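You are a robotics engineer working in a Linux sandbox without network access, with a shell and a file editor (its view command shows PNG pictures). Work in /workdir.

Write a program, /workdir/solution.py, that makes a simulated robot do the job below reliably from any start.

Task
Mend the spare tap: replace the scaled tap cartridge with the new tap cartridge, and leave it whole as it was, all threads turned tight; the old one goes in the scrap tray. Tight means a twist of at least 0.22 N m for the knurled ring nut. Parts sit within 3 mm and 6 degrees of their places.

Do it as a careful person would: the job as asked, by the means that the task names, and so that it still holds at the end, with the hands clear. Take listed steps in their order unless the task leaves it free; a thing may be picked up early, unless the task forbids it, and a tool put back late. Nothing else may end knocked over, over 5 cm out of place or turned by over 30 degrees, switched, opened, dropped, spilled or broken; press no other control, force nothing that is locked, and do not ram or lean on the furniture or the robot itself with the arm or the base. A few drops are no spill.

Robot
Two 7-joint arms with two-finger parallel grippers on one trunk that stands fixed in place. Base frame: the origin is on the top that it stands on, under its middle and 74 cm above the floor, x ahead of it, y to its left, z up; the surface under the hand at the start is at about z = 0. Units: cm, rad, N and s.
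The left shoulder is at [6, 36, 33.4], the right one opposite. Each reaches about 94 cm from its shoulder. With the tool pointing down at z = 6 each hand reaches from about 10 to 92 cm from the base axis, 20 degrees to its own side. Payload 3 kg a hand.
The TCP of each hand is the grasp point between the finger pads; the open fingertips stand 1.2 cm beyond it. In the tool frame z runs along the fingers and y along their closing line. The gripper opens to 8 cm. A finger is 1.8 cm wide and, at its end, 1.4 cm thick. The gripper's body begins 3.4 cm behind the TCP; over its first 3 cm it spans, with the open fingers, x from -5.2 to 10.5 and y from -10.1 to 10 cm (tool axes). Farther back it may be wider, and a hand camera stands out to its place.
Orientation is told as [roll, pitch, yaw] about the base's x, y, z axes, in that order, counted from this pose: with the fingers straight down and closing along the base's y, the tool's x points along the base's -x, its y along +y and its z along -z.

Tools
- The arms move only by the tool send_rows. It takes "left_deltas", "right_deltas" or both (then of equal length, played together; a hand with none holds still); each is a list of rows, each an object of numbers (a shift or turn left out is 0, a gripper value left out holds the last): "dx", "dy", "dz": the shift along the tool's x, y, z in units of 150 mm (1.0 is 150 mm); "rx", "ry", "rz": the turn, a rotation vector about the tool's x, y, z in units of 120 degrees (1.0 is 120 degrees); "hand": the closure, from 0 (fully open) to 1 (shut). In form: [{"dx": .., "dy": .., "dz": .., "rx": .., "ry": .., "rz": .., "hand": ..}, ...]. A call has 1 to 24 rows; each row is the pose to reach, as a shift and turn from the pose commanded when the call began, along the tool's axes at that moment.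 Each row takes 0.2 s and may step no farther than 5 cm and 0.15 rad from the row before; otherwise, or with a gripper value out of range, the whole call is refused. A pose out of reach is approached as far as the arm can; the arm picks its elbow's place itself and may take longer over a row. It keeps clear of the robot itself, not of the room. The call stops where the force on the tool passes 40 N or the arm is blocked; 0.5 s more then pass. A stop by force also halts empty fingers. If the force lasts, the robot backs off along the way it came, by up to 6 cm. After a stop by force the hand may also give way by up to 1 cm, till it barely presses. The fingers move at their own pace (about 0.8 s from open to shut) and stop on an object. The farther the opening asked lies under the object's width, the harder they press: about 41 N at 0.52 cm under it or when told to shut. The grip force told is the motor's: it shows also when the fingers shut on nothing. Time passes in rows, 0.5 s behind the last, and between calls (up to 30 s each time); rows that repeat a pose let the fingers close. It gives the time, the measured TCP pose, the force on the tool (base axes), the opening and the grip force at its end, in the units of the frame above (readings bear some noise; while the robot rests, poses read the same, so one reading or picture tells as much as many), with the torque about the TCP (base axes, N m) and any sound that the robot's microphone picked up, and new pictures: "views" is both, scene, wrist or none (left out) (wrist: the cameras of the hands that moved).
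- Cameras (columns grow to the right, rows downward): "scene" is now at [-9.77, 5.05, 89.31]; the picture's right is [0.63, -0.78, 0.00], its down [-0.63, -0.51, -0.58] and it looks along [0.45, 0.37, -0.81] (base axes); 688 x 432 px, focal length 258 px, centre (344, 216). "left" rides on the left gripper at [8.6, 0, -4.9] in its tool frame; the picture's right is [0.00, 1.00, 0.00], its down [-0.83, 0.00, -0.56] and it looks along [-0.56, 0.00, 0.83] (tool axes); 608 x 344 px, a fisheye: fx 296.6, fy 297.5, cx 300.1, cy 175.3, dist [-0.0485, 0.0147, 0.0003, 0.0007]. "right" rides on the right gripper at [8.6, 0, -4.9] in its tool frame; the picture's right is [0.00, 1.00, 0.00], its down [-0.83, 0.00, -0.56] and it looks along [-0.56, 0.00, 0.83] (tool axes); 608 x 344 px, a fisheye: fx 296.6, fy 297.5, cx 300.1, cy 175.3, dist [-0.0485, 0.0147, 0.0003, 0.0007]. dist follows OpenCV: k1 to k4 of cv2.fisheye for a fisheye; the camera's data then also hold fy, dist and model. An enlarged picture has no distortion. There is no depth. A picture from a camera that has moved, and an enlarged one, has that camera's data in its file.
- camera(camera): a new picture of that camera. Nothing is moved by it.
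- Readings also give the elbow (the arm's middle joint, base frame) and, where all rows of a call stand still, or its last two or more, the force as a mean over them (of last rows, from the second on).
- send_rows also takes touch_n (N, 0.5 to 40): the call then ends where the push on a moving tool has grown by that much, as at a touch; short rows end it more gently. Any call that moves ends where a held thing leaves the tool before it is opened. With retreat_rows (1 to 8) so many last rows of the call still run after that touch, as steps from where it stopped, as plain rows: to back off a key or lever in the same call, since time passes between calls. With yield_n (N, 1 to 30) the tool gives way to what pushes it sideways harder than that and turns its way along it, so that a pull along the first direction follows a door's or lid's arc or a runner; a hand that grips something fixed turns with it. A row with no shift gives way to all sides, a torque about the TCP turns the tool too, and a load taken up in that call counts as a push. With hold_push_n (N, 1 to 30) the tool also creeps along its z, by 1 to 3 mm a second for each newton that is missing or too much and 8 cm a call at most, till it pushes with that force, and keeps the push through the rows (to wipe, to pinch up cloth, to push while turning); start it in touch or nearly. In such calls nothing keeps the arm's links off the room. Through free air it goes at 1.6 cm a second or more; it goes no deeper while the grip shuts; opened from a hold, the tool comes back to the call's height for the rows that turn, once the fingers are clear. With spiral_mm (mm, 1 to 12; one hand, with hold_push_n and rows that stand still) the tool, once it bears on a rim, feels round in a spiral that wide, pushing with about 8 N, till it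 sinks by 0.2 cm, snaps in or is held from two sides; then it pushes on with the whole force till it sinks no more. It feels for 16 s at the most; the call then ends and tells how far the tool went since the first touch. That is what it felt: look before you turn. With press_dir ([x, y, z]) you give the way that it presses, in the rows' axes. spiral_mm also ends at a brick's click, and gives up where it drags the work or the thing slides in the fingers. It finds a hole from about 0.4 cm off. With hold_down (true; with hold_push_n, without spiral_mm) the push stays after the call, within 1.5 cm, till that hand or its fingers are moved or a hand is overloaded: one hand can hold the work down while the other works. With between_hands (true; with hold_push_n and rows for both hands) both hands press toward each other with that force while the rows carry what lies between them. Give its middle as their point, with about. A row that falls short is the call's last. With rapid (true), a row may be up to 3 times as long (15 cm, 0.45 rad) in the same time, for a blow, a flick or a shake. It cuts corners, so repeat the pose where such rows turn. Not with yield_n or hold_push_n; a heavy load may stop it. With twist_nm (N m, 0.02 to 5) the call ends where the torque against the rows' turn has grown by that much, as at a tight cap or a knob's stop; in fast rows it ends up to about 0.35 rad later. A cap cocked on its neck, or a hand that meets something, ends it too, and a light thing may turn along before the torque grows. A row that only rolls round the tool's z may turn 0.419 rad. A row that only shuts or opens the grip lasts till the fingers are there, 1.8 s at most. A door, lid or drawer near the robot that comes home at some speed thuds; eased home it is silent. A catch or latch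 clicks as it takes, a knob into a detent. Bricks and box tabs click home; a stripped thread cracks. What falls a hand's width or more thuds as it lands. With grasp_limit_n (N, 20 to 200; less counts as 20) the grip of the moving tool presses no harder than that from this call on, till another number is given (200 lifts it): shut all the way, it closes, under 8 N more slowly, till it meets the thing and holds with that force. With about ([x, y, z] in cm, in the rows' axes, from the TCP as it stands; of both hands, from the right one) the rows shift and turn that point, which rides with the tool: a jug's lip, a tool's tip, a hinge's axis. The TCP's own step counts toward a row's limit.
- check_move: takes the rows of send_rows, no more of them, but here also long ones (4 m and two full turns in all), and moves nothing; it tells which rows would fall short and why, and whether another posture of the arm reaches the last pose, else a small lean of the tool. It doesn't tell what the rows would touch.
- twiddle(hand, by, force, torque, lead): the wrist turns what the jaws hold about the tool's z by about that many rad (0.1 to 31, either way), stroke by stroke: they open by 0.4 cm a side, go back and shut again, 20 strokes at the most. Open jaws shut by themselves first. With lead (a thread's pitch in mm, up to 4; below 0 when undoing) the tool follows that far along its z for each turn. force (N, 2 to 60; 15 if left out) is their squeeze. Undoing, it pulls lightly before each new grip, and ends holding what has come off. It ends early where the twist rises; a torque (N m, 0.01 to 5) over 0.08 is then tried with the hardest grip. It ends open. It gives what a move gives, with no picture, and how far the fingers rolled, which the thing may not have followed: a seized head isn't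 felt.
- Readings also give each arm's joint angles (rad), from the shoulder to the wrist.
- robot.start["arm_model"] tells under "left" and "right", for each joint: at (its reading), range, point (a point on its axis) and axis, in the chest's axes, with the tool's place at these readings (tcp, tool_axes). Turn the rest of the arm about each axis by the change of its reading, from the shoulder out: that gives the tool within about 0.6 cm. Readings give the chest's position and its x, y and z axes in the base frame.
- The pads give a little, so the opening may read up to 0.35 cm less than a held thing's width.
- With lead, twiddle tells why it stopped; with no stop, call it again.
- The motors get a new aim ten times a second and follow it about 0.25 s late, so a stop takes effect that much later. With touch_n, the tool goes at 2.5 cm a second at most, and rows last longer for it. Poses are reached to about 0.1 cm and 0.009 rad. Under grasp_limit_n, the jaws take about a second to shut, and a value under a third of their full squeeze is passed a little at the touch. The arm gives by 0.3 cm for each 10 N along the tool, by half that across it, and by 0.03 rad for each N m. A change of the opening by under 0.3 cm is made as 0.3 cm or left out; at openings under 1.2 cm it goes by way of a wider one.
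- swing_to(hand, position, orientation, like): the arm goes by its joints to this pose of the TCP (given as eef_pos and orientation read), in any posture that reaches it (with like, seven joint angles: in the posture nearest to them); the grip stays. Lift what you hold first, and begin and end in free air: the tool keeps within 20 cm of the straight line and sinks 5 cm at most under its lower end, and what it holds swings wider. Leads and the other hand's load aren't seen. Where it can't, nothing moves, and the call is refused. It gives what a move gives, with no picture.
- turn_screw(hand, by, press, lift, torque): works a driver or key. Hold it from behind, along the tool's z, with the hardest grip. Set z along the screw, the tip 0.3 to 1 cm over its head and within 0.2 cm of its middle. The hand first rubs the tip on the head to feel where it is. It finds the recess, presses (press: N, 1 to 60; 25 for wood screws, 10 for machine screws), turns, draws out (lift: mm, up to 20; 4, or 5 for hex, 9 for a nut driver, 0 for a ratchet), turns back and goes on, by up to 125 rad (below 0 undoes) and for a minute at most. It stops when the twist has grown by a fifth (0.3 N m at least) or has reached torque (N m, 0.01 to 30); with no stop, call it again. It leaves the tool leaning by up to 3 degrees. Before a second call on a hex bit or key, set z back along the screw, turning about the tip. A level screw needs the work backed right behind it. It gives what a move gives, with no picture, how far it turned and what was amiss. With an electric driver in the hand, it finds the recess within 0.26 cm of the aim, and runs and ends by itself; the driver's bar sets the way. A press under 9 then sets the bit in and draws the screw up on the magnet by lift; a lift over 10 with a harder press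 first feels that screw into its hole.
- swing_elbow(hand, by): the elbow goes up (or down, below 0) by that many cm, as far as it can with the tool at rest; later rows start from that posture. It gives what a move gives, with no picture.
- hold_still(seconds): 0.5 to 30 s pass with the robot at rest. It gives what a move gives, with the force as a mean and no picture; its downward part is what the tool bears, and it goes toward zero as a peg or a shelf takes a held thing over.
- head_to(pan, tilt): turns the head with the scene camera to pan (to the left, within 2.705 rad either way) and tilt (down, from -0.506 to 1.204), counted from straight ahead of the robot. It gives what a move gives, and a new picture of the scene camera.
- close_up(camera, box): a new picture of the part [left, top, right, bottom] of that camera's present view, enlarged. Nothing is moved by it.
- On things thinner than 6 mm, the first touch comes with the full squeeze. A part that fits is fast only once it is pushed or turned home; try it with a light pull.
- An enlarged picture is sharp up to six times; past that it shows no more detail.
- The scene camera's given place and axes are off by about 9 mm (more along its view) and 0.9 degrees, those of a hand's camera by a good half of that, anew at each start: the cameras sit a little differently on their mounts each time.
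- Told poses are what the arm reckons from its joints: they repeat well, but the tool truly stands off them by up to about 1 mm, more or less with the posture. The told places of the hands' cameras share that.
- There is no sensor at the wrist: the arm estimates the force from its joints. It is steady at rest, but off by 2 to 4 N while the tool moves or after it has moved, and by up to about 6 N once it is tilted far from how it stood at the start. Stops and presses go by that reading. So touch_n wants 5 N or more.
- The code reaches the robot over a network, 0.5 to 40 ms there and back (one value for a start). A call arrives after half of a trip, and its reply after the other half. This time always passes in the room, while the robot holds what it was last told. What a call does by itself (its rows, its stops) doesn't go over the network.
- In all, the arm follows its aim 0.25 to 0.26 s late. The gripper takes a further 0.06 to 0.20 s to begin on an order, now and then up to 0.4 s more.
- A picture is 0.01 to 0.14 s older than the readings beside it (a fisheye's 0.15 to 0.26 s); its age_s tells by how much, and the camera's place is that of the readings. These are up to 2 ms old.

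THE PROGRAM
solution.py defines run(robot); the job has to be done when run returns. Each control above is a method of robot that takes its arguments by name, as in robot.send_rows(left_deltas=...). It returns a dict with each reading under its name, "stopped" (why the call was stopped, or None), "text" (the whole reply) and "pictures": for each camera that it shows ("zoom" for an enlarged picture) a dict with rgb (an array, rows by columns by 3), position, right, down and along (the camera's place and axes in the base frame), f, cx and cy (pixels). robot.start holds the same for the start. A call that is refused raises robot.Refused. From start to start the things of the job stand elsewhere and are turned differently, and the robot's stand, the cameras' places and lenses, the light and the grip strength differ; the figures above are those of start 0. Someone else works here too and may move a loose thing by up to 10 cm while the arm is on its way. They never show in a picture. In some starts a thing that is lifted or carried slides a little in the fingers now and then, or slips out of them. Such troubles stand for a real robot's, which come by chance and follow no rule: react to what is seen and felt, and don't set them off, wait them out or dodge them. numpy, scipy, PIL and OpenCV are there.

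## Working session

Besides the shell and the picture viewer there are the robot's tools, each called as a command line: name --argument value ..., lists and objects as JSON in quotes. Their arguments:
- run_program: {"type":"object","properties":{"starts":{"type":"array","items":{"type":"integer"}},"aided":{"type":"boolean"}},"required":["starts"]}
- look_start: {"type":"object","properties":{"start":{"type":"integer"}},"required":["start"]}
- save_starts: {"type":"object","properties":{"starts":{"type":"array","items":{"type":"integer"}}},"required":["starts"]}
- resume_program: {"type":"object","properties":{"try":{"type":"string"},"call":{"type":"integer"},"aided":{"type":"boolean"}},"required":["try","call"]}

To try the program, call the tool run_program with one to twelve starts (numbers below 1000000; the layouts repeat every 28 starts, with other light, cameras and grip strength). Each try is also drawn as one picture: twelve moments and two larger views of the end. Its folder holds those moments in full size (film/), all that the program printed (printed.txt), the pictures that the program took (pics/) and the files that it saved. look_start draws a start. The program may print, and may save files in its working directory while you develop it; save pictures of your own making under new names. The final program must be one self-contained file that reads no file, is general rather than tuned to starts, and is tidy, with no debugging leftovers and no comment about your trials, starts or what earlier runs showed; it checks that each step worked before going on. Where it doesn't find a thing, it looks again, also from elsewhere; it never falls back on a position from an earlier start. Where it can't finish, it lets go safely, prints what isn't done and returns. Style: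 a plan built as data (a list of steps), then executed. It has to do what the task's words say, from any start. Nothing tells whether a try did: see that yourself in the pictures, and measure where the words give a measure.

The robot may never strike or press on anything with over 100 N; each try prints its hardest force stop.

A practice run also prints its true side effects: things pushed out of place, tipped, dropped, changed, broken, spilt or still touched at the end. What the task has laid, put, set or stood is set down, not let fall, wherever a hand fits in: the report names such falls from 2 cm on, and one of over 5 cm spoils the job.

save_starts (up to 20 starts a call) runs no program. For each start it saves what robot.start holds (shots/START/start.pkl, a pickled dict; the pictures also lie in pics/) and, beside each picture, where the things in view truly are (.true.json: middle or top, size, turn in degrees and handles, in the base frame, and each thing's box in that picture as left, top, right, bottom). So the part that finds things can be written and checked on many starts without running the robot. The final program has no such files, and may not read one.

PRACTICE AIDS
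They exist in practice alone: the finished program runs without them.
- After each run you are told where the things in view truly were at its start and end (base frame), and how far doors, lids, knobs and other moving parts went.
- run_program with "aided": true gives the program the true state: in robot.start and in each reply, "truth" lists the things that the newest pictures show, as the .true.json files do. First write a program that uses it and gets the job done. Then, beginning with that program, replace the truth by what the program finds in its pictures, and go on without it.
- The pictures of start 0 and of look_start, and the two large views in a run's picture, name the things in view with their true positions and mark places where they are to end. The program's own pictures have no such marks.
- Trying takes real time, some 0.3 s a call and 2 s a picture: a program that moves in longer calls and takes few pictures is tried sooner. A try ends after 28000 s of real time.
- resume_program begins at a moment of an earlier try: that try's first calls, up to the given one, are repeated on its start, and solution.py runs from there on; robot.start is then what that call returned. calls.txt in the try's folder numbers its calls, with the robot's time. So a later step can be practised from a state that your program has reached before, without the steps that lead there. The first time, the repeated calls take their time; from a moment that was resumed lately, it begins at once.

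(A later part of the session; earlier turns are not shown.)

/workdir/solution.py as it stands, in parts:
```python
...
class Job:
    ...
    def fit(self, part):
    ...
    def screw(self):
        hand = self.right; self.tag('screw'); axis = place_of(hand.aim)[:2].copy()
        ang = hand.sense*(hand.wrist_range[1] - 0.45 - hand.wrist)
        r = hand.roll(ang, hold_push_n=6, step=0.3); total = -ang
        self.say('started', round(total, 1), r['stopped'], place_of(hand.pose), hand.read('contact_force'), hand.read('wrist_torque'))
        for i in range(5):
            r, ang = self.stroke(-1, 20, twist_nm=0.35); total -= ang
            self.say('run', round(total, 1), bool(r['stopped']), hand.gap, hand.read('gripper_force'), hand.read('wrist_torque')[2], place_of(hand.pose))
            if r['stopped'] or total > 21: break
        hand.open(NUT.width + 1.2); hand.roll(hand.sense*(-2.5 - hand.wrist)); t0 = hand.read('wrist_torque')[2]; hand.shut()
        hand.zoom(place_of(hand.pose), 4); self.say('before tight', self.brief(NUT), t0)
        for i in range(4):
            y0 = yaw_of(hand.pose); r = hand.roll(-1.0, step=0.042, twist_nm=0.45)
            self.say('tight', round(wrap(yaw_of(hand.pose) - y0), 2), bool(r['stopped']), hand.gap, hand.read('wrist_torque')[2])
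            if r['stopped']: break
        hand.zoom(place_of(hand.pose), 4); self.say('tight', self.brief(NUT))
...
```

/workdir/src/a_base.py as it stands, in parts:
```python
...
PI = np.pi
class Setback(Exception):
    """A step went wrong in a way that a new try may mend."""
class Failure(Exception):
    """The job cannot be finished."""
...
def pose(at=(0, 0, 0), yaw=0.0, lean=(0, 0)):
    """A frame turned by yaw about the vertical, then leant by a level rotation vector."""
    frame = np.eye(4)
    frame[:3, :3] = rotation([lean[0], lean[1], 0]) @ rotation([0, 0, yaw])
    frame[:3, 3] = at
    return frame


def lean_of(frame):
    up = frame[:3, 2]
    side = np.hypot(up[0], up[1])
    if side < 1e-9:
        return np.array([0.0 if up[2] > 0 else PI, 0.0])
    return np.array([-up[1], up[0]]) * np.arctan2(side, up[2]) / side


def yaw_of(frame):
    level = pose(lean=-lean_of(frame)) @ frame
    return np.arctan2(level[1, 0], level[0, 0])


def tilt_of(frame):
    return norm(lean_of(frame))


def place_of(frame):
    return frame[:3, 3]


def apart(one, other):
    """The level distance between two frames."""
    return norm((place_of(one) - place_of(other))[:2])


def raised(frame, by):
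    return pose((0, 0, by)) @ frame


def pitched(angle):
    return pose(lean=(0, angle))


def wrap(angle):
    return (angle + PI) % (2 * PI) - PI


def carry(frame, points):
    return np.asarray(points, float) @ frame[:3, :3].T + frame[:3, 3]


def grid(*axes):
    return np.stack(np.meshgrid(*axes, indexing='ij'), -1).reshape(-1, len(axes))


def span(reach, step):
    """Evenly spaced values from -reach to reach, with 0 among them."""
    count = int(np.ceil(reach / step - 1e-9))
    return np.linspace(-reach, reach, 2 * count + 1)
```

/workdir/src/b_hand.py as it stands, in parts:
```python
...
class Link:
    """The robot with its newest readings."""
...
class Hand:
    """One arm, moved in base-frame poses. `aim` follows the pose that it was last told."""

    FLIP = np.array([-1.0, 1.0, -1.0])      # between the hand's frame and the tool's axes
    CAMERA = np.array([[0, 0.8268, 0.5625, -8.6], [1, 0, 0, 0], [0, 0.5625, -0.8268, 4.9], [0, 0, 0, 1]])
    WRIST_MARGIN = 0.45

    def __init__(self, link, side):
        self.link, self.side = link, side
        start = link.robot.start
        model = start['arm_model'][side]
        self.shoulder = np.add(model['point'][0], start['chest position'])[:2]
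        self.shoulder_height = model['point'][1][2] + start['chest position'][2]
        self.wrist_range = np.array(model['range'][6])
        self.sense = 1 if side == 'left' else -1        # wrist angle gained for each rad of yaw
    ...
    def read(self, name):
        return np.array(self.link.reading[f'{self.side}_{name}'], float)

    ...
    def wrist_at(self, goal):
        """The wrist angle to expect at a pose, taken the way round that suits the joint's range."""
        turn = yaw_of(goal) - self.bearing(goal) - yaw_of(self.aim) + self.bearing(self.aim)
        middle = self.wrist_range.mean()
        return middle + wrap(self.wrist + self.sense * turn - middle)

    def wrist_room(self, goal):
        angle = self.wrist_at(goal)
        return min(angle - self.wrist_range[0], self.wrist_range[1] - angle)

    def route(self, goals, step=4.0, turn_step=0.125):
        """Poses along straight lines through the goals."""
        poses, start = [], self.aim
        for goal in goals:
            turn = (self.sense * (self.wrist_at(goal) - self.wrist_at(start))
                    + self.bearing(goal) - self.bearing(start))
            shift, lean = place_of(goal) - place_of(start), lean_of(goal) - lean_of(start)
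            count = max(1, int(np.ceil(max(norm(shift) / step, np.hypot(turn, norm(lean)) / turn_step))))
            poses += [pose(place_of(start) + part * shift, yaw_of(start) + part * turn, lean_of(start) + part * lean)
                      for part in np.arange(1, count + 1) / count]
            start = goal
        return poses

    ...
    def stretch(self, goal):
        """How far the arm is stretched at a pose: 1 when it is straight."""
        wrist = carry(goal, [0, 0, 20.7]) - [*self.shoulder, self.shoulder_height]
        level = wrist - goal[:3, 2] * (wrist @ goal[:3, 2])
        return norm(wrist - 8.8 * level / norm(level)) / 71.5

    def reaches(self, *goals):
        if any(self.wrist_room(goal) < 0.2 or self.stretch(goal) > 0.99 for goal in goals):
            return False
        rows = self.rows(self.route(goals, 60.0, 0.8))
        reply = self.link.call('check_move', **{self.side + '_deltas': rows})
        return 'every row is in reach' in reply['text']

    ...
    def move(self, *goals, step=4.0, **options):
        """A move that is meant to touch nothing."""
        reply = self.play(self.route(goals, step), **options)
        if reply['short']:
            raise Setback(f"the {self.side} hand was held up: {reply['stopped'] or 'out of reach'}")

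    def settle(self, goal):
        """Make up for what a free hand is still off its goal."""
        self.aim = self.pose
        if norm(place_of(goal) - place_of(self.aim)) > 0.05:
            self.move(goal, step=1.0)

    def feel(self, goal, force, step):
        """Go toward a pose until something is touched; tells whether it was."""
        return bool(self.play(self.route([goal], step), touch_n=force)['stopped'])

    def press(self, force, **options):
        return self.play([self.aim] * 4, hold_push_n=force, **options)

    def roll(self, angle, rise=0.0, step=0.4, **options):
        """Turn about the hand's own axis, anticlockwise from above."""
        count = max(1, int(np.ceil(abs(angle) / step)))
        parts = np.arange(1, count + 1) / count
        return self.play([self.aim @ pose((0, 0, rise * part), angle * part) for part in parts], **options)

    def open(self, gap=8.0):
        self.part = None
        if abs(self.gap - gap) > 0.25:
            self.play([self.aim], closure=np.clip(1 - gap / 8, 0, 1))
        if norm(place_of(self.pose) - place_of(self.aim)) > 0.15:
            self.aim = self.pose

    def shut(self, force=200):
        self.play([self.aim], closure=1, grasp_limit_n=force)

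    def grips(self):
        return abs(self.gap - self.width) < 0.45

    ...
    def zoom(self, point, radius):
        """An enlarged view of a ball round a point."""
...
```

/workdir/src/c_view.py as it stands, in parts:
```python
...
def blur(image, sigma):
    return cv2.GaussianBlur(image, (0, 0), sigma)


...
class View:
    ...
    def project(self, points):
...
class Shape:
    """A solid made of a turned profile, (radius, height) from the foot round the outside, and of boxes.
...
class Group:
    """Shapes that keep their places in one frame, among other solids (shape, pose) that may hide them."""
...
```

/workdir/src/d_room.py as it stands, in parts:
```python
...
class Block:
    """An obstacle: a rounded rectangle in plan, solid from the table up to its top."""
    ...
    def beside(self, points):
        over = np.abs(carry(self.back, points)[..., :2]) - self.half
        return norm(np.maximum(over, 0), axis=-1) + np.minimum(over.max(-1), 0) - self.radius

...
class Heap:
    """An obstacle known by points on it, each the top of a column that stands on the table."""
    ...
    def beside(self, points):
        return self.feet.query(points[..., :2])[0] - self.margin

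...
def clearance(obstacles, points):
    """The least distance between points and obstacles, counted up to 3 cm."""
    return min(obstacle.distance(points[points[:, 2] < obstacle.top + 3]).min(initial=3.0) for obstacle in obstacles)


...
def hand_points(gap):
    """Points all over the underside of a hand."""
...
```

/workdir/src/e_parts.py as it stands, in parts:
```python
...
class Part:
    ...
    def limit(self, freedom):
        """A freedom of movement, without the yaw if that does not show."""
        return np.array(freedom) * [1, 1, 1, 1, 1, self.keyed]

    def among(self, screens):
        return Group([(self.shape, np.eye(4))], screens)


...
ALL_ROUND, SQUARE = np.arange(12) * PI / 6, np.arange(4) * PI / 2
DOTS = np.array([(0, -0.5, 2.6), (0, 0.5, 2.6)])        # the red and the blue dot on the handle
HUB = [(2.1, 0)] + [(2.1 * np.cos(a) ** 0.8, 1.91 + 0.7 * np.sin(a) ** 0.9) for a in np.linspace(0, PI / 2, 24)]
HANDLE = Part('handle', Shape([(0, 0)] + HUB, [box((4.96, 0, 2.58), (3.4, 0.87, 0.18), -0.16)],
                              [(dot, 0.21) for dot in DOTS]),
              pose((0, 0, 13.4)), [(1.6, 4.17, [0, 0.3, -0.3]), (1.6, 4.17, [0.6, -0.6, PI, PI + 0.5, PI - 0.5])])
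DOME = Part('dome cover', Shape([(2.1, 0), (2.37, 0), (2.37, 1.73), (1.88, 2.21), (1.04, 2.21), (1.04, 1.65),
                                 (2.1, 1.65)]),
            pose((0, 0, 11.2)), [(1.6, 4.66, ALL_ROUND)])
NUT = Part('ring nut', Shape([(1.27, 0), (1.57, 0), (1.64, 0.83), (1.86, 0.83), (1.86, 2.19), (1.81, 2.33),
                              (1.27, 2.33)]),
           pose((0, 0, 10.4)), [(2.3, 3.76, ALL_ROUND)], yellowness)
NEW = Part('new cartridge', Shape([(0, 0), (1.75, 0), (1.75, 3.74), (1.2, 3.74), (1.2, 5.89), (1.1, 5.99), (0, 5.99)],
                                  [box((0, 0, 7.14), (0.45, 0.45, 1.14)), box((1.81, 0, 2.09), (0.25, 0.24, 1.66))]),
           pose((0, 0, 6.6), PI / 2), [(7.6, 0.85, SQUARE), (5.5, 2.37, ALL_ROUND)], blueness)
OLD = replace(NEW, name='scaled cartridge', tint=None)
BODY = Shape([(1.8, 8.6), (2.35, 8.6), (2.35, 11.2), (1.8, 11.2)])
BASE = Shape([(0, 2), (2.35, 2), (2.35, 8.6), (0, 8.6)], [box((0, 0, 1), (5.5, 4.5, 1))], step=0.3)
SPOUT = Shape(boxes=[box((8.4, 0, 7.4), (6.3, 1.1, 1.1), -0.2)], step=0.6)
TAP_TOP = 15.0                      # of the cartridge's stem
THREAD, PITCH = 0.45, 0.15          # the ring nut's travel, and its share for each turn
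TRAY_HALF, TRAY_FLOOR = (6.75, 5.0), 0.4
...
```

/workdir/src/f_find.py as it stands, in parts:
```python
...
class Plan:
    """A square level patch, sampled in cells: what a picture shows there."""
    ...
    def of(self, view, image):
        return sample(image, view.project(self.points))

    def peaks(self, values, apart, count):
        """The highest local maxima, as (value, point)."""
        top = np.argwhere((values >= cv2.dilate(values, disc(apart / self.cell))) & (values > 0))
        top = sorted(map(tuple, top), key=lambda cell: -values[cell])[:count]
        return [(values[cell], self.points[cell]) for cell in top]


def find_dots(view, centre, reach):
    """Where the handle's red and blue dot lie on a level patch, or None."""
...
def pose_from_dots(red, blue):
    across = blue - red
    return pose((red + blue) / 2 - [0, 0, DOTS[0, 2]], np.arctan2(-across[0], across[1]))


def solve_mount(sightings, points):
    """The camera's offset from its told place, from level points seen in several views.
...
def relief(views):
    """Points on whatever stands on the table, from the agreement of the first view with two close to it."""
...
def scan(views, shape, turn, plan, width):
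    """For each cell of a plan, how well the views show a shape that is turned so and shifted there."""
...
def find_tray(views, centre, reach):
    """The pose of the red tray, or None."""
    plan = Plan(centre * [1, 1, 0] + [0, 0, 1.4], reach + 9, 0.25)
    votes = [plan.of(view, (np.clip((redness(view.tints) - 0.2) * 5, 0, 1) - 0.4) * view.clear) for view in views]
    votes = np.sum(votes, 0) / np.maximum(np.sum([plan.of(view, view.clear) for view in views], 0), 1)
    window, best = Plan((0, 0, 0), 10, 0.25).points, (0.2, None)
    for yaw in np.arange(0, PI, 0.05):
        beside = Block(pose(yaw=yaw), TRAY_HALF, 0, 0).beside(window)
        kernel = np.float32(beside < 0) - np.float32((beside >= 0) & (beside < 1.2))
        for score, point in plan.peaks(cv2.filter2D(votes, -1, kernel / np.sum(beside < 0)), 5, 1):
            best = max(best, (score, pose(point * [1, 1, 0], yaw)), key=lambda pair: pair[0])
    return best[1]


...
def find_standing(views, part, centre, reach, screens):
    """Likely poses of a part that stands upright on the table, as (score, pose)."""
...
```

```bash
cd /workdir && sed -i 's/(redness(view.tints) - 0.2)/(redness(view.shade) - 0.2)/' src/f_find.py && cat > src/g_job.py <<'E'


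# ---------------------------------------------------------------- what is known of the table

class Room:
    def __init__(self, hands):
        self.tap = self.tray = self.plan = self.bare = None
        self.mounted = [OLD, NUT, DOME, HANDLE]
        self.loose = {}                                 # the poses of the other parts, unless they are held
        self.fixtures = [Block(pose((*hand.shoulder, 0)), (0, 0), 9.0, 30.0) for hand in hands]
        self.fixtures.append(Block(pose((-5, 0, 0)), (0, 0), 10.0, 30.0))           # the head's post

    def places(self):
        return {**{part: self.tap @ part.seat for part in self.mounted}, **self.loose}

    def solids(self, without=None):
        """The (shape, pose) of all that may hide a part."""
        return ([(shape, self.tap) for shape in (BODY, BASE, SPOUT)]
                + [(part.shape, frame) for part, frame in self.places().items() if part is not without])

    def stack(self):
        """The top of the tap, as it stands now."""
        return Group([(BODY, np.eye(4))] + [(part.shape, part.seat) for part in self.mounted], [(SPOUT, self.tap)])

    def obstacles(self, without=None):
        tap = [Block(self.tap, (5.5, 4.5), 0, 2.1), Block(self.tap, (1.1, 6.8), 0, 0.9),
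               Block(self.tap, (0, 0), 2.4, 11.2), Block(self.tap @ pose((7, 0, 0)), (6.7, 0), 1.15, 9.9)]
        tray = [] if self.tray is None else [Block(self.tray, TRAY_HALF, 0, 2.3)]
        parts = [Heap(carry(frame, part.points), 0.1) for part, frame in self.places().items() if part is not without]
        return tap + self.fixtures + parts + tray

    def chart(self, triples):
        """Note what else stands about, and where the table is bare."""
        points = np.concatenate([relief(triple) for triple in triples])
        known = np.any([(thing.beside(points) < 2.0) & (points[:, 2] < thing.top + 3) for thing in self.obstacles()], 0)
        if not known.all():
            self.fixtures.append(Heap(points[~known], 0.3))
        self.plan = Plan(place_of(self.tap), 36, 0.5)
        busy = [self.plan.of(view, blur(np.abs(view.detail), 1.5)) + 1 - self.plan.of(view, view.clear)
                for triple in triples for view in triple]
        self.bare = cv2.distanceTransform(np.uint8(np.min(busy, 0) < 0.018), cv2.DIST_L2, 5) * self.plan.cell

    def way(self, hand, goal):
        """The lowest way to a goal that keeps the hand and its load clear of everything."""
        obstacles, points = self.obstacles(), hand.points()
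        start, end = place_of(hand.aim)[2], place_of(goal)[2]
        for level in np.arange(min(start, end), 46, 1.5):
            up, over = raised(hand.aim, max(level - start, 0)), raised(goal, max(level - end, 0))
            poses = [up] + hand.route([over], 2.0, 0.2, start=up)
            if all(clearance(obstacles, carry(frame, points)) > 1.8 for frame in poses):
                break
        return [frame for frame, rise in ((up, level - start), (over, level - end)) if rise > 0] + [goal]


# ---------------------------------------------------------------- the job

class Job:
    REST = {'left': pose((22, 72, 46), -0.6), 'right': pose((36, -22, 44), 0.4)}
    HOVER = pose((0, 0, 8))
    SEEN = 0.17         # the least score of a fit that is believed

    def __init__(self, robot):
        link = Link(robot)
        self.hands = self.right, self.left = Hand(link, 'right'), Hand(link, 'left')
        self.room = Room(self.hands)
        self.lost = set()                               # parts that have to be searched for
        self.setbacks = 0                               # in the present step
        self.dice = np.random.default_rng(0)

    def ranked(self, options):
        """Options (cost, ...) with the cheapest first; after a setback the order is shaken, to try something else."""
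        return sorted(options, key=lambda option: option[0] + self.dice.normal(0, 0.5 * self.setbacks))

    # ------------------------------------------------------------ getting about

    def can_go(self, hand, *goals):
        return hand.suits(*goals) and hand.reaches(*self.room.way(hand, goals[0]), *goals[1:])

    def travel(self, hand, goal):
        hand.move(*self.room.way(hand, goal))

    def withdraw(self, hand):
        rest = self.REST[hand.side]
        if apart(hand.aim, rest) > 1:
            self.travel(hand, rest)

    def engage(self, hand):
        """Give the table to one hand."""
        self.withdraw(self.left if hand is self.right else self.right)
        if not hand.calibrated:
            self.calibrate_on_tap(hand)

    def vantages(self, hand, point, distance):
        """Move the hand's camera to one place after another from which it looks at a point."""
        taken = []
        while True:
            obstacles, options = self.room.obstacles(), []
            for yaw in ALL_ROUND:
                for pitch in (0.0, 0.3):
                    goal = pose(point, yaw) @ pitched(pitch)
                    goal = goal @ pose(-place_of(hand.CAMERA) - distance * hand.CAMERA[:3, 2])
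                    fresh = all(abs(wrap(yaw - other)) > 0.9 for other in taken)
                    if fresh and hand.suits(goal) and clearance(obstacles, carry(goal, hand.points())) > 2:
                        options.append((0.3 * hand.turn_to(goal) + abs(pitch - 0.2), goal))
            goal = next((goal for _, goal in self.ranked(options)[:10] if self.can_go(hand, goal)), None)
            if goal is None:
                return
            self.travel(hand, goal)
            taken.append(yaw_of(goal))
            yield goal

    # ------------------------------------------------------------ looking

    def overview(self, x, y, yaw, pitch):
        """Three views from high up, a few cm apart."""
        views = []
        for dx, dy in ((0, -6.5), (5, -3), (0, 0)):
            eye = pose((x + dx, y + dy, 46), yaw) @ pitched(pitch)
            self.right.move(eye @ pose(-place_of(Hand.CAMERA)))
            views.append(self.right.view())
        return views[::-1]

    def survey(self):
        """Find the tap, the tray, the new cartridge and all that is in the way."""
        room, hand = self.room, self.right
        for each in (self.left, hand):
            each.open()
            each.move(raised(each.aim, max(43 - place_of(each.aim)[2], 0)))
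        self.left.move(self.REST['left'])
        triples = [self.overview(24, 7, 0, 0.3)]
        for station in ((24, 27, 0, 0.3), (33, 20, 0.5, 0.5), (20, 18, 0, 0.1)):
            triples.append(self.overview(*station))
            if self.find_tap(triples[-2][:2] + triples[-1]):
                break
        else:
            raise Setback('the tap was not found')
        self.calibrate_on_dots()
        triples.append(self.overview(32, 44, 4.1, 0.55))
        views = [view for triple in triples for view in triple]
        for view in views:
            view.frame = view.told @ hand.mount
        room.tray = find_tray(views, place_of(room.tap), 35)
        found = self.best_of(find_standing(views[::2], NEW, place_of(room.tap), 36, room.solids()), NEW)
        if found is not None:
            room.loose[NEW] = found
        room.chart(triples)
        if room.tray is None:
            self.search_tray(hand, place_of(room.tap), 35)
        if found is None:
            self.search(NEW, place_of(room.tap))

    def find_tap(self, views):
        plan = Plan((36, 22, 0), 28, 0.5)
        column = Shape([(0, 2), (2.35, 2), (2.35, 13), (1.9, 13.4)] + [(radius, 13.4 + z) for radius, z in HUB])
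        for _, foot in plan.peaks(scan(views, column, np.eye(4), plan, 0.3), 3, 5):
            top = foot + carry(HANDLE.seat, DOTS.mean(0))
            dots = find_dots(self.right.zoom(top, 6), top, 3)
            if dots is not None:
                self.room.tap = pose_from_dots(*dots) @ inv(HANDLE.seat)
                return True
        return False

    def calibrate_on_dots(self):
        """Learn how the right camera sits, from the handle's dots seen from several sides."""
        room, hand = self.room, self.right
        dots = carry(room.tap @ HANDLE.seat, DOTS)
        top, views, sightings = dots.mean(0), [], []
        for shift, yaw in (((0, 0, 13), 0), ((0, 3, 5), 0), ((0, 0, 6), PI / 2), ((0, 3, 5), PI), ((0, 0, 13), PI)):
            hand.move(pose(top + shift, yaw))
            views.append(hand.zoom(top, 0.7 * shift[2]))
            seen = find_dots(views[-1], top, 3)
            if seen is not None:
                sightings.append((views[-1], views[-1].project(seen)))
        if len(sightings) < 4:
            raise Setback("the handle's dots were not seen from all sides")
        hand.mount, dots, misfit = solve_mount(sightings, dots)
        if misfit > 0.05:
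            raise Setback('the views of the handle disagree')
        hand.calibrated = True
        for view in views:
            view.frame = view.told @ hand.mount
        room.tap = pose_from_dots(*dots) @ inv(HANDLE.seat)
        whole = Group([(BASE, np.eye(4)), (BODY, np.eye(4)), (DOME.shape, DOME.seat)],
                      [(SPOUT, room.tap), (HANDLE.shape, room.tap @ HANDLE.seat)])
        room.tap = refine(views, whole, room.tap, (0.3, 0.3, 0, 0, 0, 0.05))[0]

    def calibrate_on_tap(self, hand):
        """Learn how a camera sits, from its view of the tap, whose place is known."""
        room = self.room
        whole = Group(room.stack().members + [(BASE, np.eye(4))], [(SPOUT, room.tap)])
        for _ in self.vantages(hand, carry(room.tap, (0, 0, 9)), 23):
            view = hand.zoom(carry(room.tap, (0, 0, 9)), 9)
            plan = Plan(place_of(room.tap), 2, 0.2)
            foot = plan.points.reshape(-1, 3)[scan([view], whole, pose(yaw=yaw_of(room.tap)), plan, 0.2).argmax()]
            seen, score = refine([view], whole, pose(foot, yaw_of(room.tap)), (0.6, 0.6, 0.9, 0.009, 0.009, 0.009),
                                 view.frame, reach=0.45)
            if score > self.SEEN:
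                hand.mount, hand.calibrated = inv(view.told) @ room.tap @ inv(seen) @ view.frame, True
                return
        raise Setback(f'the {hand.side} camera did not find the tap')

    def sight_tap(self, hand):
        """Renew the tap's axis from where the hand is; gives the view."""
        room = self.room
        view = hand.zoom(carry(room.tap, (0, 0, 13)), 3.8)
        frame, score = refine([view], room.stack(), room.tap, (0.15, 0.15, 0, 0, 0, 0), reach=0.15)
        if score > self.SEEN and apart(frame, room.tap) < 0.3:
            room.tap = frame
        return view

    def best_of(self, found, part):
        """Of poses with scores, the best that is believable and not inside something else."""
        obstacles = self.room.obstacles(part)[:4]
        found = [(score, frame) for score, frame in found
                 if score > self.SEEN and clearance(obstacles, carry(frame, part.points)) > -0.5]
        return max(found, key=lambda pair: pair[0], default=(0, None))[1]

    def locate(self, hand, part):
        """Renew a loose part's pose from where the hand is, or else search for it."""
        room, guess = self.room, self.room.loose[part]
        view = hand.zoom(carry(guess, (0, 0, part.height / 2)), 6 if part.keyed else 4.5)
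        frame = self.best_of(find_standing([view], part, place_of(guess) * [1, 1, 0], 2.5, room.solids(part)), part)
        if frame is None:
            return self.search(part, place_of(guess))
        room.loose[part] = frame

    def search(self, part, centre):
        """Look for a part from several places, near a point at first and then all round it."""
        room, hand = self.room, self.right
        self.engage(hand)
        centre, views = centre * [1, 1, 0], []
        for shift in ((0, 0), (-14, 0), (0, -18), (0, 18), (14, 0)):
            middle = centre + [*shift, 0]
            near = []
            for _ in self.vantages(hand, middle, 32):
                near.append(hand.zoom(middle, 16))
                frame = self.best_of(find_standing(near, part, middle, 14, room.solids(part)), part)
                if frame is not None:
                    room.loose[part] = frame
                    return self.lost.discard(part)
                if len(near) == 3:
                    break
        raise Failure(f'the {part.name} was not found')

    def search_tray(self, hand, centre, reach):
        views = []
        for _ in self.vantages(hand, centre * [1, 1, 0], 32):
            views.append(hand.view())
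            tray = find_tray(views, centre, reach)
            if tray is not None:
                self.room.tray = tray
                return
        raise Failure('the scrap tray was not found')

    def sight_load(self, hand):
        """Renew the pose of a part in the fingers, where it may have slid."""
        part, frame = hand.part, hand.pose
        view = hand.zoom(carry(frame @ hand.load, (0, 0, part.height / 2)), 4.2)
        view.screens = view.screens[:1]
        freedom, best = (0.3, 0.1, 0.3, 0.01, 0.05, 0.02 * part.keyed), (None, 0)
        for x, z, pitch in sorted(grid([0, -0.6, 0.6], [0, -0.6, -1.2], [0, -0.2, 0.2]), key=norm):
            start = frame @ pose((x, 0, z), lean=(0, pitch)) @ hand.load
            best = max(best, refine([view], part.shape, start, freedom, frame), key=lambda fit: fit[1])
            if best[1] > 0.3:
                break
        if best[1] < self.SEEN:
            raise Setback(f'the {part.name} does not sit in the fingers as it should')
        hand.load = inv(frame) @ best[0]

    # ------------------------------------------------------------ picking up

    def choose_grasp(self, hand, part, square):
        """A hand pose in the part's frame, with the width there; a square grasp is one fit for mounting."""
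        frame, obstacles, options = self.room.places()[part], self.room.obstacles(part), []
        if part in self.room.mounted:
            obstacles = self.room.fixtures
        for rank, (height, width, yaws) in enumerate(part.grips[:1] if square else part.grips):
            points = hand_points(width + 2.0)
            for yaw, pitch in grid(yaws, [0] if square else [0, 0.25, -0.25, 0.5, -0.5]):
                grasp = pose((0, 0, height), yaw) @ pitched(pitch)
                goal = frame @ grasp
                if not hand.suits(goal) or carry(goal, points)[:, 2].min() < 0.2:
                    continue
                if square and part.keyed and not hand.suits(self.room.tap @ part.seat @ grasp):
                    continue
                room = min(clearance(obstacles, carry(goal @ pose((0, 0, back)), points)) for back in (0, 4))
                if room > 0.4:
                    askew = abs(wrap(yaw)) if part is HANDLE else 0
                    options.append((rank + askew + 3 * abs(pitch) + 0.15 * hand.turn_to(goal) - min(room, 2), grasp, width))
        for _, grasp, width in self.ranked(options)[:12]:
            if self.can_go(hand, frame @ grasp @ self.HOVER, frame @ grasp):
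                return grasp, width
        return None

    def pick(self, hand, part, square):
        """Grip a part and lift it. False if this hand has no grasp for it."""
        room = self.room
        self.engage(hand)
        for _ in range(4):
            choice, frame = self.choose_grasp(hand, part, square), room.places()[part]
            if choice is None:
                return False
            grasp, width = choice
            self.travel(hand, frame @ grasp @ self.HOVER)
            there = hand.aim
            if part in room.mounted:
                self.sight_tap(hand)
            else:
                self.locate(hand, part)
            seen = room.places()[part]
            if not part.keyed:
                seen = pose(place_of(seen) - place_of(frame)) @ frame
            if hand.aim is there and apart(seen, frame) < 0.5 and abs(yaw_of(inv(frame) @ seen)) < 0.15:
                break
        else:
            raise Setback(f'the {part.name} does not stay in one place')
        goal = seen @ grasp
        hand.open(width + 2.0)
        hand.move(goal @ pose((0, 0, 1.0)), step=1.0, touch_n=9)
        hand.settle(goal @ pose((0, 0, 1.0)))
        hand.move(goal, step=0.3, touch_n=9)
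        hand.width = width
        hand.shut()
        if not hand.grips():
            raise Setback(f'the fingers missed the {part.name}')
        if part in room.mounted:
            self.lift_off(hand, part)
        else:
            del room.loose[part]
            hand.part, hand.load = part, inv(hand.pose) @ seen
            hand.move(raised(hand.aim, 2.0), step=1.0)
        return True

    def lift_off(self, hand, part):
        """Draw a gripped part off the tap."""
        room, rise = self.room, 0.0
        if part is NUT:
            rise = self.unscrew(hand)
        hand.part, hand.load = part, pose((0, 0, -part.grips[0][0]), yaw_of(inv(hand.aim) @ room.tap @ part.seat))
        top = 11.2 if part.seat[2, 3] < 10 else TAP_TOP
        if hand.feel(raised(hand.aim, 0.8), 32, 0.2):
            hand.part = None
            raise Setback(f'the {part.name} does not come off')
        room.mounted.remove(part)
        hand.move(raised(hand.aim, top - part.seat[2, 3] - rise), step=1.0, touch_n=20)

    def regrip_nut(self, hand, rise, wrist, force):
        """Open, turn the wrist back to this angle and take the nut again, square on the tap's axis."""
        hand.open(hand.width + 1.4)
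        hand.roll(hand.sense * (wrist - hand.wrist))
        hand.settle(pose(carry(self.room.tap @ NUT.seat, (0, 0, NUT.grips[0][0] + rise)), yaw_of(hand.aim)))
        hand.shut(force)
        if not hand.grips():
            raise Setback('the fingers missed the ring nut')

    def unscrew(self, hand):
        """Turn the nut until a light pull lifts it; gives how high it then is over its seat."""
        low, high = hand.wrist_range + [0.45, -0.45]
        rise = 0.0
        for _ in range(9):
            self.regrip_nut(hand, rise, high, 200)
            start = hand.aim
            if rise > THREAD - 0.01:
                if not hand.feel(raised(start, 0.7), 12, 0.15):
                    return rise + 0.7
                hand.move(start)
            gain = min(PITCH * (high - low) / (2 * PI), THREAD - rise)
            if hand.roll(high - low, gain)['short']:
                raise Setback('the ring nut does not turn')
            rise += gain
        raise Setback('the ring nut does not come off')

    def hold(self, hand, part):
        """Get a part square into one hand; if it is ill placed for that, first move it to a better place."""
        for _ in range(3):
            if part in self.lost:
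                self.search(part, place_of(self.room.loose[part]))
            holder = next((each for each in self.hands if each.part is part), None)
            if holder is None and self.pick(hand, part, True):
                return
            holder = holder or next((each for each in self.hands if self.pick(each, part, False)), None)
            if holder is None:
                raise Setback(f'no hand can get at the {part.name}')
            self.set_aside(holder, hand)
        raise Setback(f'the {part.name} could not be taken squarely')

    # ------------------------------------------------------------ setting down

    def choose_spot(self, hand, taker):
        """A pose on the bare table for the held part, with room all round, where the taker reaches it."""
        room, part = self.room, hand.part
        obstacles = room.obstacles() + [Block(room.tray, (0, 0), 3.0, 8.8)]
        cells, bare = room.plan.points[::3, ::3].reshape(-1, 3), room.bare[::3, ::3].ravel()
        cells, bare = cells[bare > 2.5], bare[bare > 2.5]
        free = np.min([thing.beside(cells) - (6 if thing.top > 4 else 0) for thing in obstacles], 0)
        strain = np.array([max(each.stretch(pose(cell)) for each in (hand, taker)) for cell in cells])
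        costs = (0.12 * norm(cells - place_of(room.tap), axis=1) - 0.8 * np.minimum(free, 7) - np.minimum(bare, 4)
                 + 40 * np.maximum(strain - 0.88, 0))
        points, checks = hand.points(2.0), 0
        for _, cell in self.ranked(zip(costs, cells))[:150]:
            options = []
            for yaw in ALL_ROUND:
                spot = pose(cell, yaw)
                goal = spot @ inv(hand.load)
                if hand.suits(goal) and hand.wrist_room(goal) > 0.7 and carry(goal, hand_points(3))[:, 2].min() > 0.1:
                    foot = min(thing.beside(carry(spot, part.points)).min() for thing in obstacles)
                    space = min(clearance(obstacles, carry(goal, points)), foot)
                    if space > 1.2:
                        options.append((0.25 * hand.turn_to(goal) - space - 0.2 * min(foot, 6), spot, goal))
            for _, spot, goal in self.ranked(options)[:2]:
                if self.can_go(hand, raised(goal, 3), goal):
                    return spot
                checks += 1
            if checks > 24:
                break
        raise Setback(f'there is no room for the {part.name}')

    def set_down(self, hand, spot):
        """Lower the held part until it stands, let go, and see where it is."""
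        part = hand.part
        self.sight_load(hand)
        goal = spot @ inv(hand.load)
        hand.move(raised(goal, 0.6), step=1.0, touch_n=8)
        for _ in range(2):
            touched = hand.feel(raised(goal, -0.6), 6, 0.12)
            over = place_of(hand.pose)[2] - place_of(goal)[2]
            if over < 0.3:
                break
        if not touched or over > 0.45:
            raise Setback(f'the {part.name} did not come to stand')
        self.room.loose[part] = pose((*place_of(hand.pose @ hand.load)[:2], place_of(spot)[2]), yaw_of(spot))
        hand.open(hand.gap + 2.0)
        hand.move(hand.aim @ self.HOVER, step=2.0)
        self.locate(hand, part)

    def set_aside(self, hand, taker):
        self.sight_load(hand)
        spot = self.choose_spot(hand, taker)
        self.travel(hand, raised(spot @ inv(hand.load), 3))
        self.set_down(hand, spot)

    def choose_tray_spot(self, hand):
        room, options = self.room, []
        obstacles, points = room.obstacles()[:-1], hand.points(2.0)
        for x, y, yaw in grid(span(3.4, 1.7), span(1.7, 1.7), ALL_ROUND):
            spot = room.tray @ pose((x, y, TRAY_FLOOR), yaw)
            goal = spot @ inv(hand.load)
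            if hand.suits(goal):
                space = clearance(obstacles, carry(goal, points))
                if space > 0.6:
                    options.append((0.3 * np.hypot(x, 2 * y) + 0.15 * hand.turn_to(goal) - min(space, 2), spot, goal))
        return next((spot for _, spot, goal in self.ranked(options)[:16] if self.can_go(hand, raised(goal, 4), goal)), None)

    def reach_tray(self, hand):
        """Carry the held part to a spot over the tray, wherever that now is. None if the hand cannot get there."""
        room = self.room
        for _ in range(4):
            spot, before = self.choose_tray_spot(hand), room.tray
            if spot is None:
                return None
            self.travel(hand, raised(spot @ inv(hand.load), 4))
            tray = find_tray([hand.view()], place_of(before), 12)
            if tray is not None and apart(tray, before) < 0.8:
                return spot
            self.search_tray(hand, place_of(before), 14)
        raise Setback('the tray does not stay in one place')

    def in_tray(self, part):
        frame = self.room.loose.get(part)
        return frame is not None and Block(self.room.tray, TRAY_HALF, 0, 0).beside(place_of(frame)) < -1.5

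    # ------------------------------------------------------------ the steps of the plan

    def take_off(self, part):
        if part in self.room.mounted:
            self.hold(self.right, part)
        if self.right.part:
            self.set_aside(self.right, self.right)
        if part in self.lost:
            self.search(part, place_of(self.room.loose[part]))

    def scrap(self, part):
        for hand in self.hands:
            if self.in_tray(part) and part not in self.lost:
                return
            self.hold(hand, part)
            self.sight_load(hand)
            spot = self.reach_tray(hand)
            if spot is not None:
                self.set_down(hand, spot)
        if not self.in_tray(part):
            raise Setback(f'the {part.name} is not in the tray')

    def mount(self, part):
        room, hand = self.room, self.right
        self.hold(hand, part)
        self.sight_load(hand)
        seat = raised(part.seat, THREAD if part is NUT else 0)
        if not part.keyed:
            wrist = hand.wrist_range[0] + 0.5 if part is NUT else np.clip(hand.wrist, -2.5, 1)
            seat = seat @ pose(yaw=hand.sense * (wrist - hand.wrist_at(room.tap @ seat @ inv(hand.load))))
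        entry = (11.2 if part is NEW else TAP_TOP) - seat[2, 3]
        self.travel(hand, raised(room.tap @ seat @ inv(hand.load), entry + 2.0))
        self.sight_load(hand)
        self.sight_tap(hand)
        goal = room.tap @ seat @ inv(hand.load)
        hand.move(raised(goal, entry + 0.4), step=1.0)
        hand.settle(raised(goal, entry + 0.4))
        self.insert(hand, goal)
        if part is DOME:
            hand.press(20)
        if part is NUT:
            self.screw_home(hand)
        hand.open(hand.gap + 2.0)
        room.mounted.append(part)
        hand.move(raised(hand.aim, 7.0), step=2.0)
        self.check_seat(hand, part)

    def insert(self, hand, goal):
        """Lower a part into its place; where it catches, feel round for the way in."""
        for _ in range(3):
            hand.feel(raised(goal, -0.4), 6, 0.25)
            if place_of(hand.pose)[2] - place_of(goal)[2] > 0.3:
                hand.press(8, spiral_mm=3)
            if place_of(hand.pose)[2] - place_of(goal)[2] < 0.3:
                return
            goal = pose((*place_of(hand.pose)[:2], place_of(goal)[2]), yaw_of(goal), lean_of(goal))
        raise Setback(f'the {hand.part.name} does not go into its place')

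    def screw_home(self, hand):
        """Start the nut under a light push, run it down, and tighten it."""
        low, high = hand.wrist_range + [0.45, -0.45]
        turned = high - hand.wrist
        hand.roll(-turned, step=0.3, hold_push_n=6)
        for _ in range(7):
            rise = max(THREAD - PITCH * turned / (2 * PI), 0)
            self.regrip_nut(hand, rise, low, 27)
            reply = hand.roll(low - high, -min(PITCH * (high - low) / (2 * PI), rise), twist_nm=0.35)
            turned += hand.wrist - low
            if reply['stopped'] and turned > 15 or turned > 22:
                break
        self.regrip_nut(hand, 0, -2.0, 27)
        twists = [hand.read('wrist_torque')[2]]
        for _ in range(10):
            hand.roll(-0.08)
            twists.append(hand.read('wrist_torque')[2])
        hand.open(hand.gap + 2.0)
        twists.append(hand.read('wrist_torque')[2])
        self.twists = np.round(twists, 2), round(turned, 1)

    def check_seat(self, hand, part):
        """See that a part sits level and at its height on the tap."""
        room = self.room
        seat = room.tap @ part.seat
        view = hand.zoom(carry(seat, (0, 0, part.height - 1.5)), 4.0)
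        frame, score = refine([view], part.among(room.solids(part)), seat, part.limit((0.02, 0.02, 0.3, 0.03, 0.03, 0.05)))
        off = inv(seat) @ frame
        self.seat = np.round([*place_of(off), tilt_of(off), yaw_of(off), score], 2)
        if score < self.SEEN or norm(place_of(off)) > 0.2 or tilt_of(off) > 0.08 or abs(yaw_of(off)) > 0.08:
            raise Setback(f'the {part.name} is not on its seat')

    def clear_away(self):
        for hand in self.hands:
            self.withdraw(hand)

    # ------------------------------------------------------------ setbacks

    def recover(self):
        """Come free, and take note of a part that may have fallen."""
        for hand in self.hands:
            part = hand.part
            if part and not hand.grips():
                self.room.loose[part] = pose((*place_of(hand.pose)[:2], 0))
                self.lost.add(part)
            if part is None or not hand.grips():
                hand.open(min(max(hand.gap, hand.width) + 1.5, 8))
            if place_of(hand.aim)[2] < 24:
                hand.move(raised(hand.aim, 6), step=1.0, touch_n=25)

    def attempt(self, step):
        for self.setbacks in range(4):
            try:
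                if self.setbacks:
                    self.recover()
                return step.action(self, *step.parts)
            except Setback as setback:
                print(f'{step.title}: {setback}')
        raise Failure('it went wrong too often')


Step = namedtuple('Step', 'title action parts', defaults=[()])

PLAN = [
    Step('look the table over', Job.survey),
    Step('take the handle off', Job.take_off, [HANDLE]),
    Step('take the dome cover off', Job.take_off, [DOME]),
    Step('unscrew the ring nut', Job.take_off, [NUT]),
    Step('put the scaled cartridge in the scrap tray', Job.scrap, [OLD]),
    Step('put the new cartridge in', Job.mount, [NEW]),
    Step('screw the ring nut on tight', Job.mount, [NUT]),
    Step('press the dome cover on', Job.mount, [DOME]),
    Step('put the handle on', Job.mount, [HANDLE]),
    Step('take the hands away', Job.clear_away),
]


def run(robot):
    job = Job(robot)
    for number, step in enumerate(PLAN):
        try:
            job.attempt(step)
        except Failure as failure:
            print(f'Stopped: {failure}. Not done: ' + '; '.join(rest.title for rest in PLAN[number:]))
            return
    print('The tap is mended.')
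E
python3 - <<'E'
s=open('/workdir/src/b_hand.py').read()
s=s.replace('''    def route(self, goals, step=4.0, turn_step=0.125):
        """Poses along straight lines through the goals."""
        poses, start = [], self.aim
''','''    def turn_to(self, goal):
        return abs(self.wrist_at(goal) - self.wrist)

    def route(self, goals, step=4.0, turn_step=0.125, start=None):
        """Poses along straight lines through the goals."""
        poses, start = [], self.aim if start is None else start
''')
s=s.replace('''    def reaches(self, *goals):
        if any(self.wrist_room(goal) < 0.2 or self.stretch(goal) > 0.99 for goal in goals):
            return False
''','''    def suits(self, *goals):
        """A quick guess whether poses are within the arm's length and the wrist's range."""
        return all(self.wrist_room(goal) > 0.3 and self.stretch(goal) < 0.99 for goal in goals)

    def reaches(self, *goals):
''')
s=s.replace("    WRIST_MARGIN = 0.45\n","")
open('/workdir/src/b_hand.py','w').write(s)
E
cat > dev/hook.py <<'E'


# ======== development hooks
import pickle, hashlib, traceback, time, functools
LOG, EV, T0, STACK, CUR = [], [], time.time(), [], {}
np.set_printoptions(precision=2, suppress=True, linewidth=200)
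_call = Link.call
def _logged(self, name, **a):
    r = _call(self, name, **a)
    rec = {k: v for k, v in r.items() if k != 'pictures'}
    rec['pictures'] = {k: dict({a_: b for a_, b in p.items() if a_ != 'rgb'}, md5=hashlib.md5(np.ascontiguousarray(p['rgb']).tobytes()).hexdigest()) for k, p in (r.get('pictures') or {}).items()}
    LOG.append(dict(n=len(LOG) + 1, name=name, args=a, tag='/'.join(STACK), reply=rec, real=time.time() - T0, state=_state()))
    return r
Link.call = _logged
def _state():
    j = CUR.get('job')
    if j is None or not hasattr(j, 'room'): return None
    return dict(tap=j.room.tap, tray=j.room.tray, loose={p.name: f for p, f in j.room.loose.items()}, mounted=[p.name for p in j.room.mounted],
                hands={h.side: dict(aim=h.aim, pose=h.pose, gap=h.gap, mount=h.mount, cast=h.cast, part=h.part and h.part.name, load=h.load) for h in j.hands})
def _wrap(name):
    f = getattr(Job, name)
    @functools.wraps(f)
    def g(self, *a, **k):
        CUR['job'] = self; STACK.append(name + ''.join(':' + (x.name if isinstance(x, Part) else x.side) for x in a if isinstance(x, (Part, Hand)))); n0 = len(LOG); t = time.process_time(); err = None
        try: return f(self, *a, **k)
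        except Exception as e: err = repr(e); raise
        finally:
            EV.append(dict(name=STACK[-1], path='/'.join(STACK), n0=n0, n=len(LOG), cpu=time.process_time() - t, err=err, state=_state(), clock=self.right.link.reading['clock'], notes=dict(getattr(self, 'notes', {}), twists=getattr(self, 'twists', None), seat=getattr(self, 'seat', None)), fits=FITS[-1:])); STACK.pop()
    setattr(Job, name, g)
FITS = []
_refine = refine
def refine(*a, **k):
    r = _refine(*a, **k); FITS.append(round(r[1], 2)); return r
for _n in [n for n, f in vars(Job).items() if callable(f) and n not in ('__init__', 'ranked', 'can_go', 'vantages', 'best_of', 'in_tray', 'attempt')]: _wrap(_n)
PLAN = [s._replace(action=getattr(Job, s.action.__name__)) for s in PLAN]
_run = run
def run(robot):
    try: _run(robot)
    except Exception: print(traceback.format_exc()[-600:])
    print('real', round(time.time() - T0))
    pickle.dump(LOG, open('log.pkl', 'wb')); pickle.dump(EV, open('ev.pkl', 'wb'))
    j = CUR['job']; pickle.dump(dict(bare=j.room.bare, pts=j.room.fixtures[-1].tree.data if len(j.room.fixtures) > 3 else None), open('room.pkl', 'wb'))
E
cat > dev/mk.sh <<'E'
cd /workdir; cat src/a_base.py src/c_view.py src/d_room.py src/e_parts.py src/b_hand.py src/f_find.py src/g_job.py > solution.py
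[ "$1" = final ] || cat dev/hook.py >> solution.py
python3 -c "exec(open('solution.py').read())"
E
sh dev/mk.sh; python3 -m pyflakes solution.py 2>&1 | head; wc -l solution.py
```

```text
python3.13: No module named pyflakes
1503 solution.py
```

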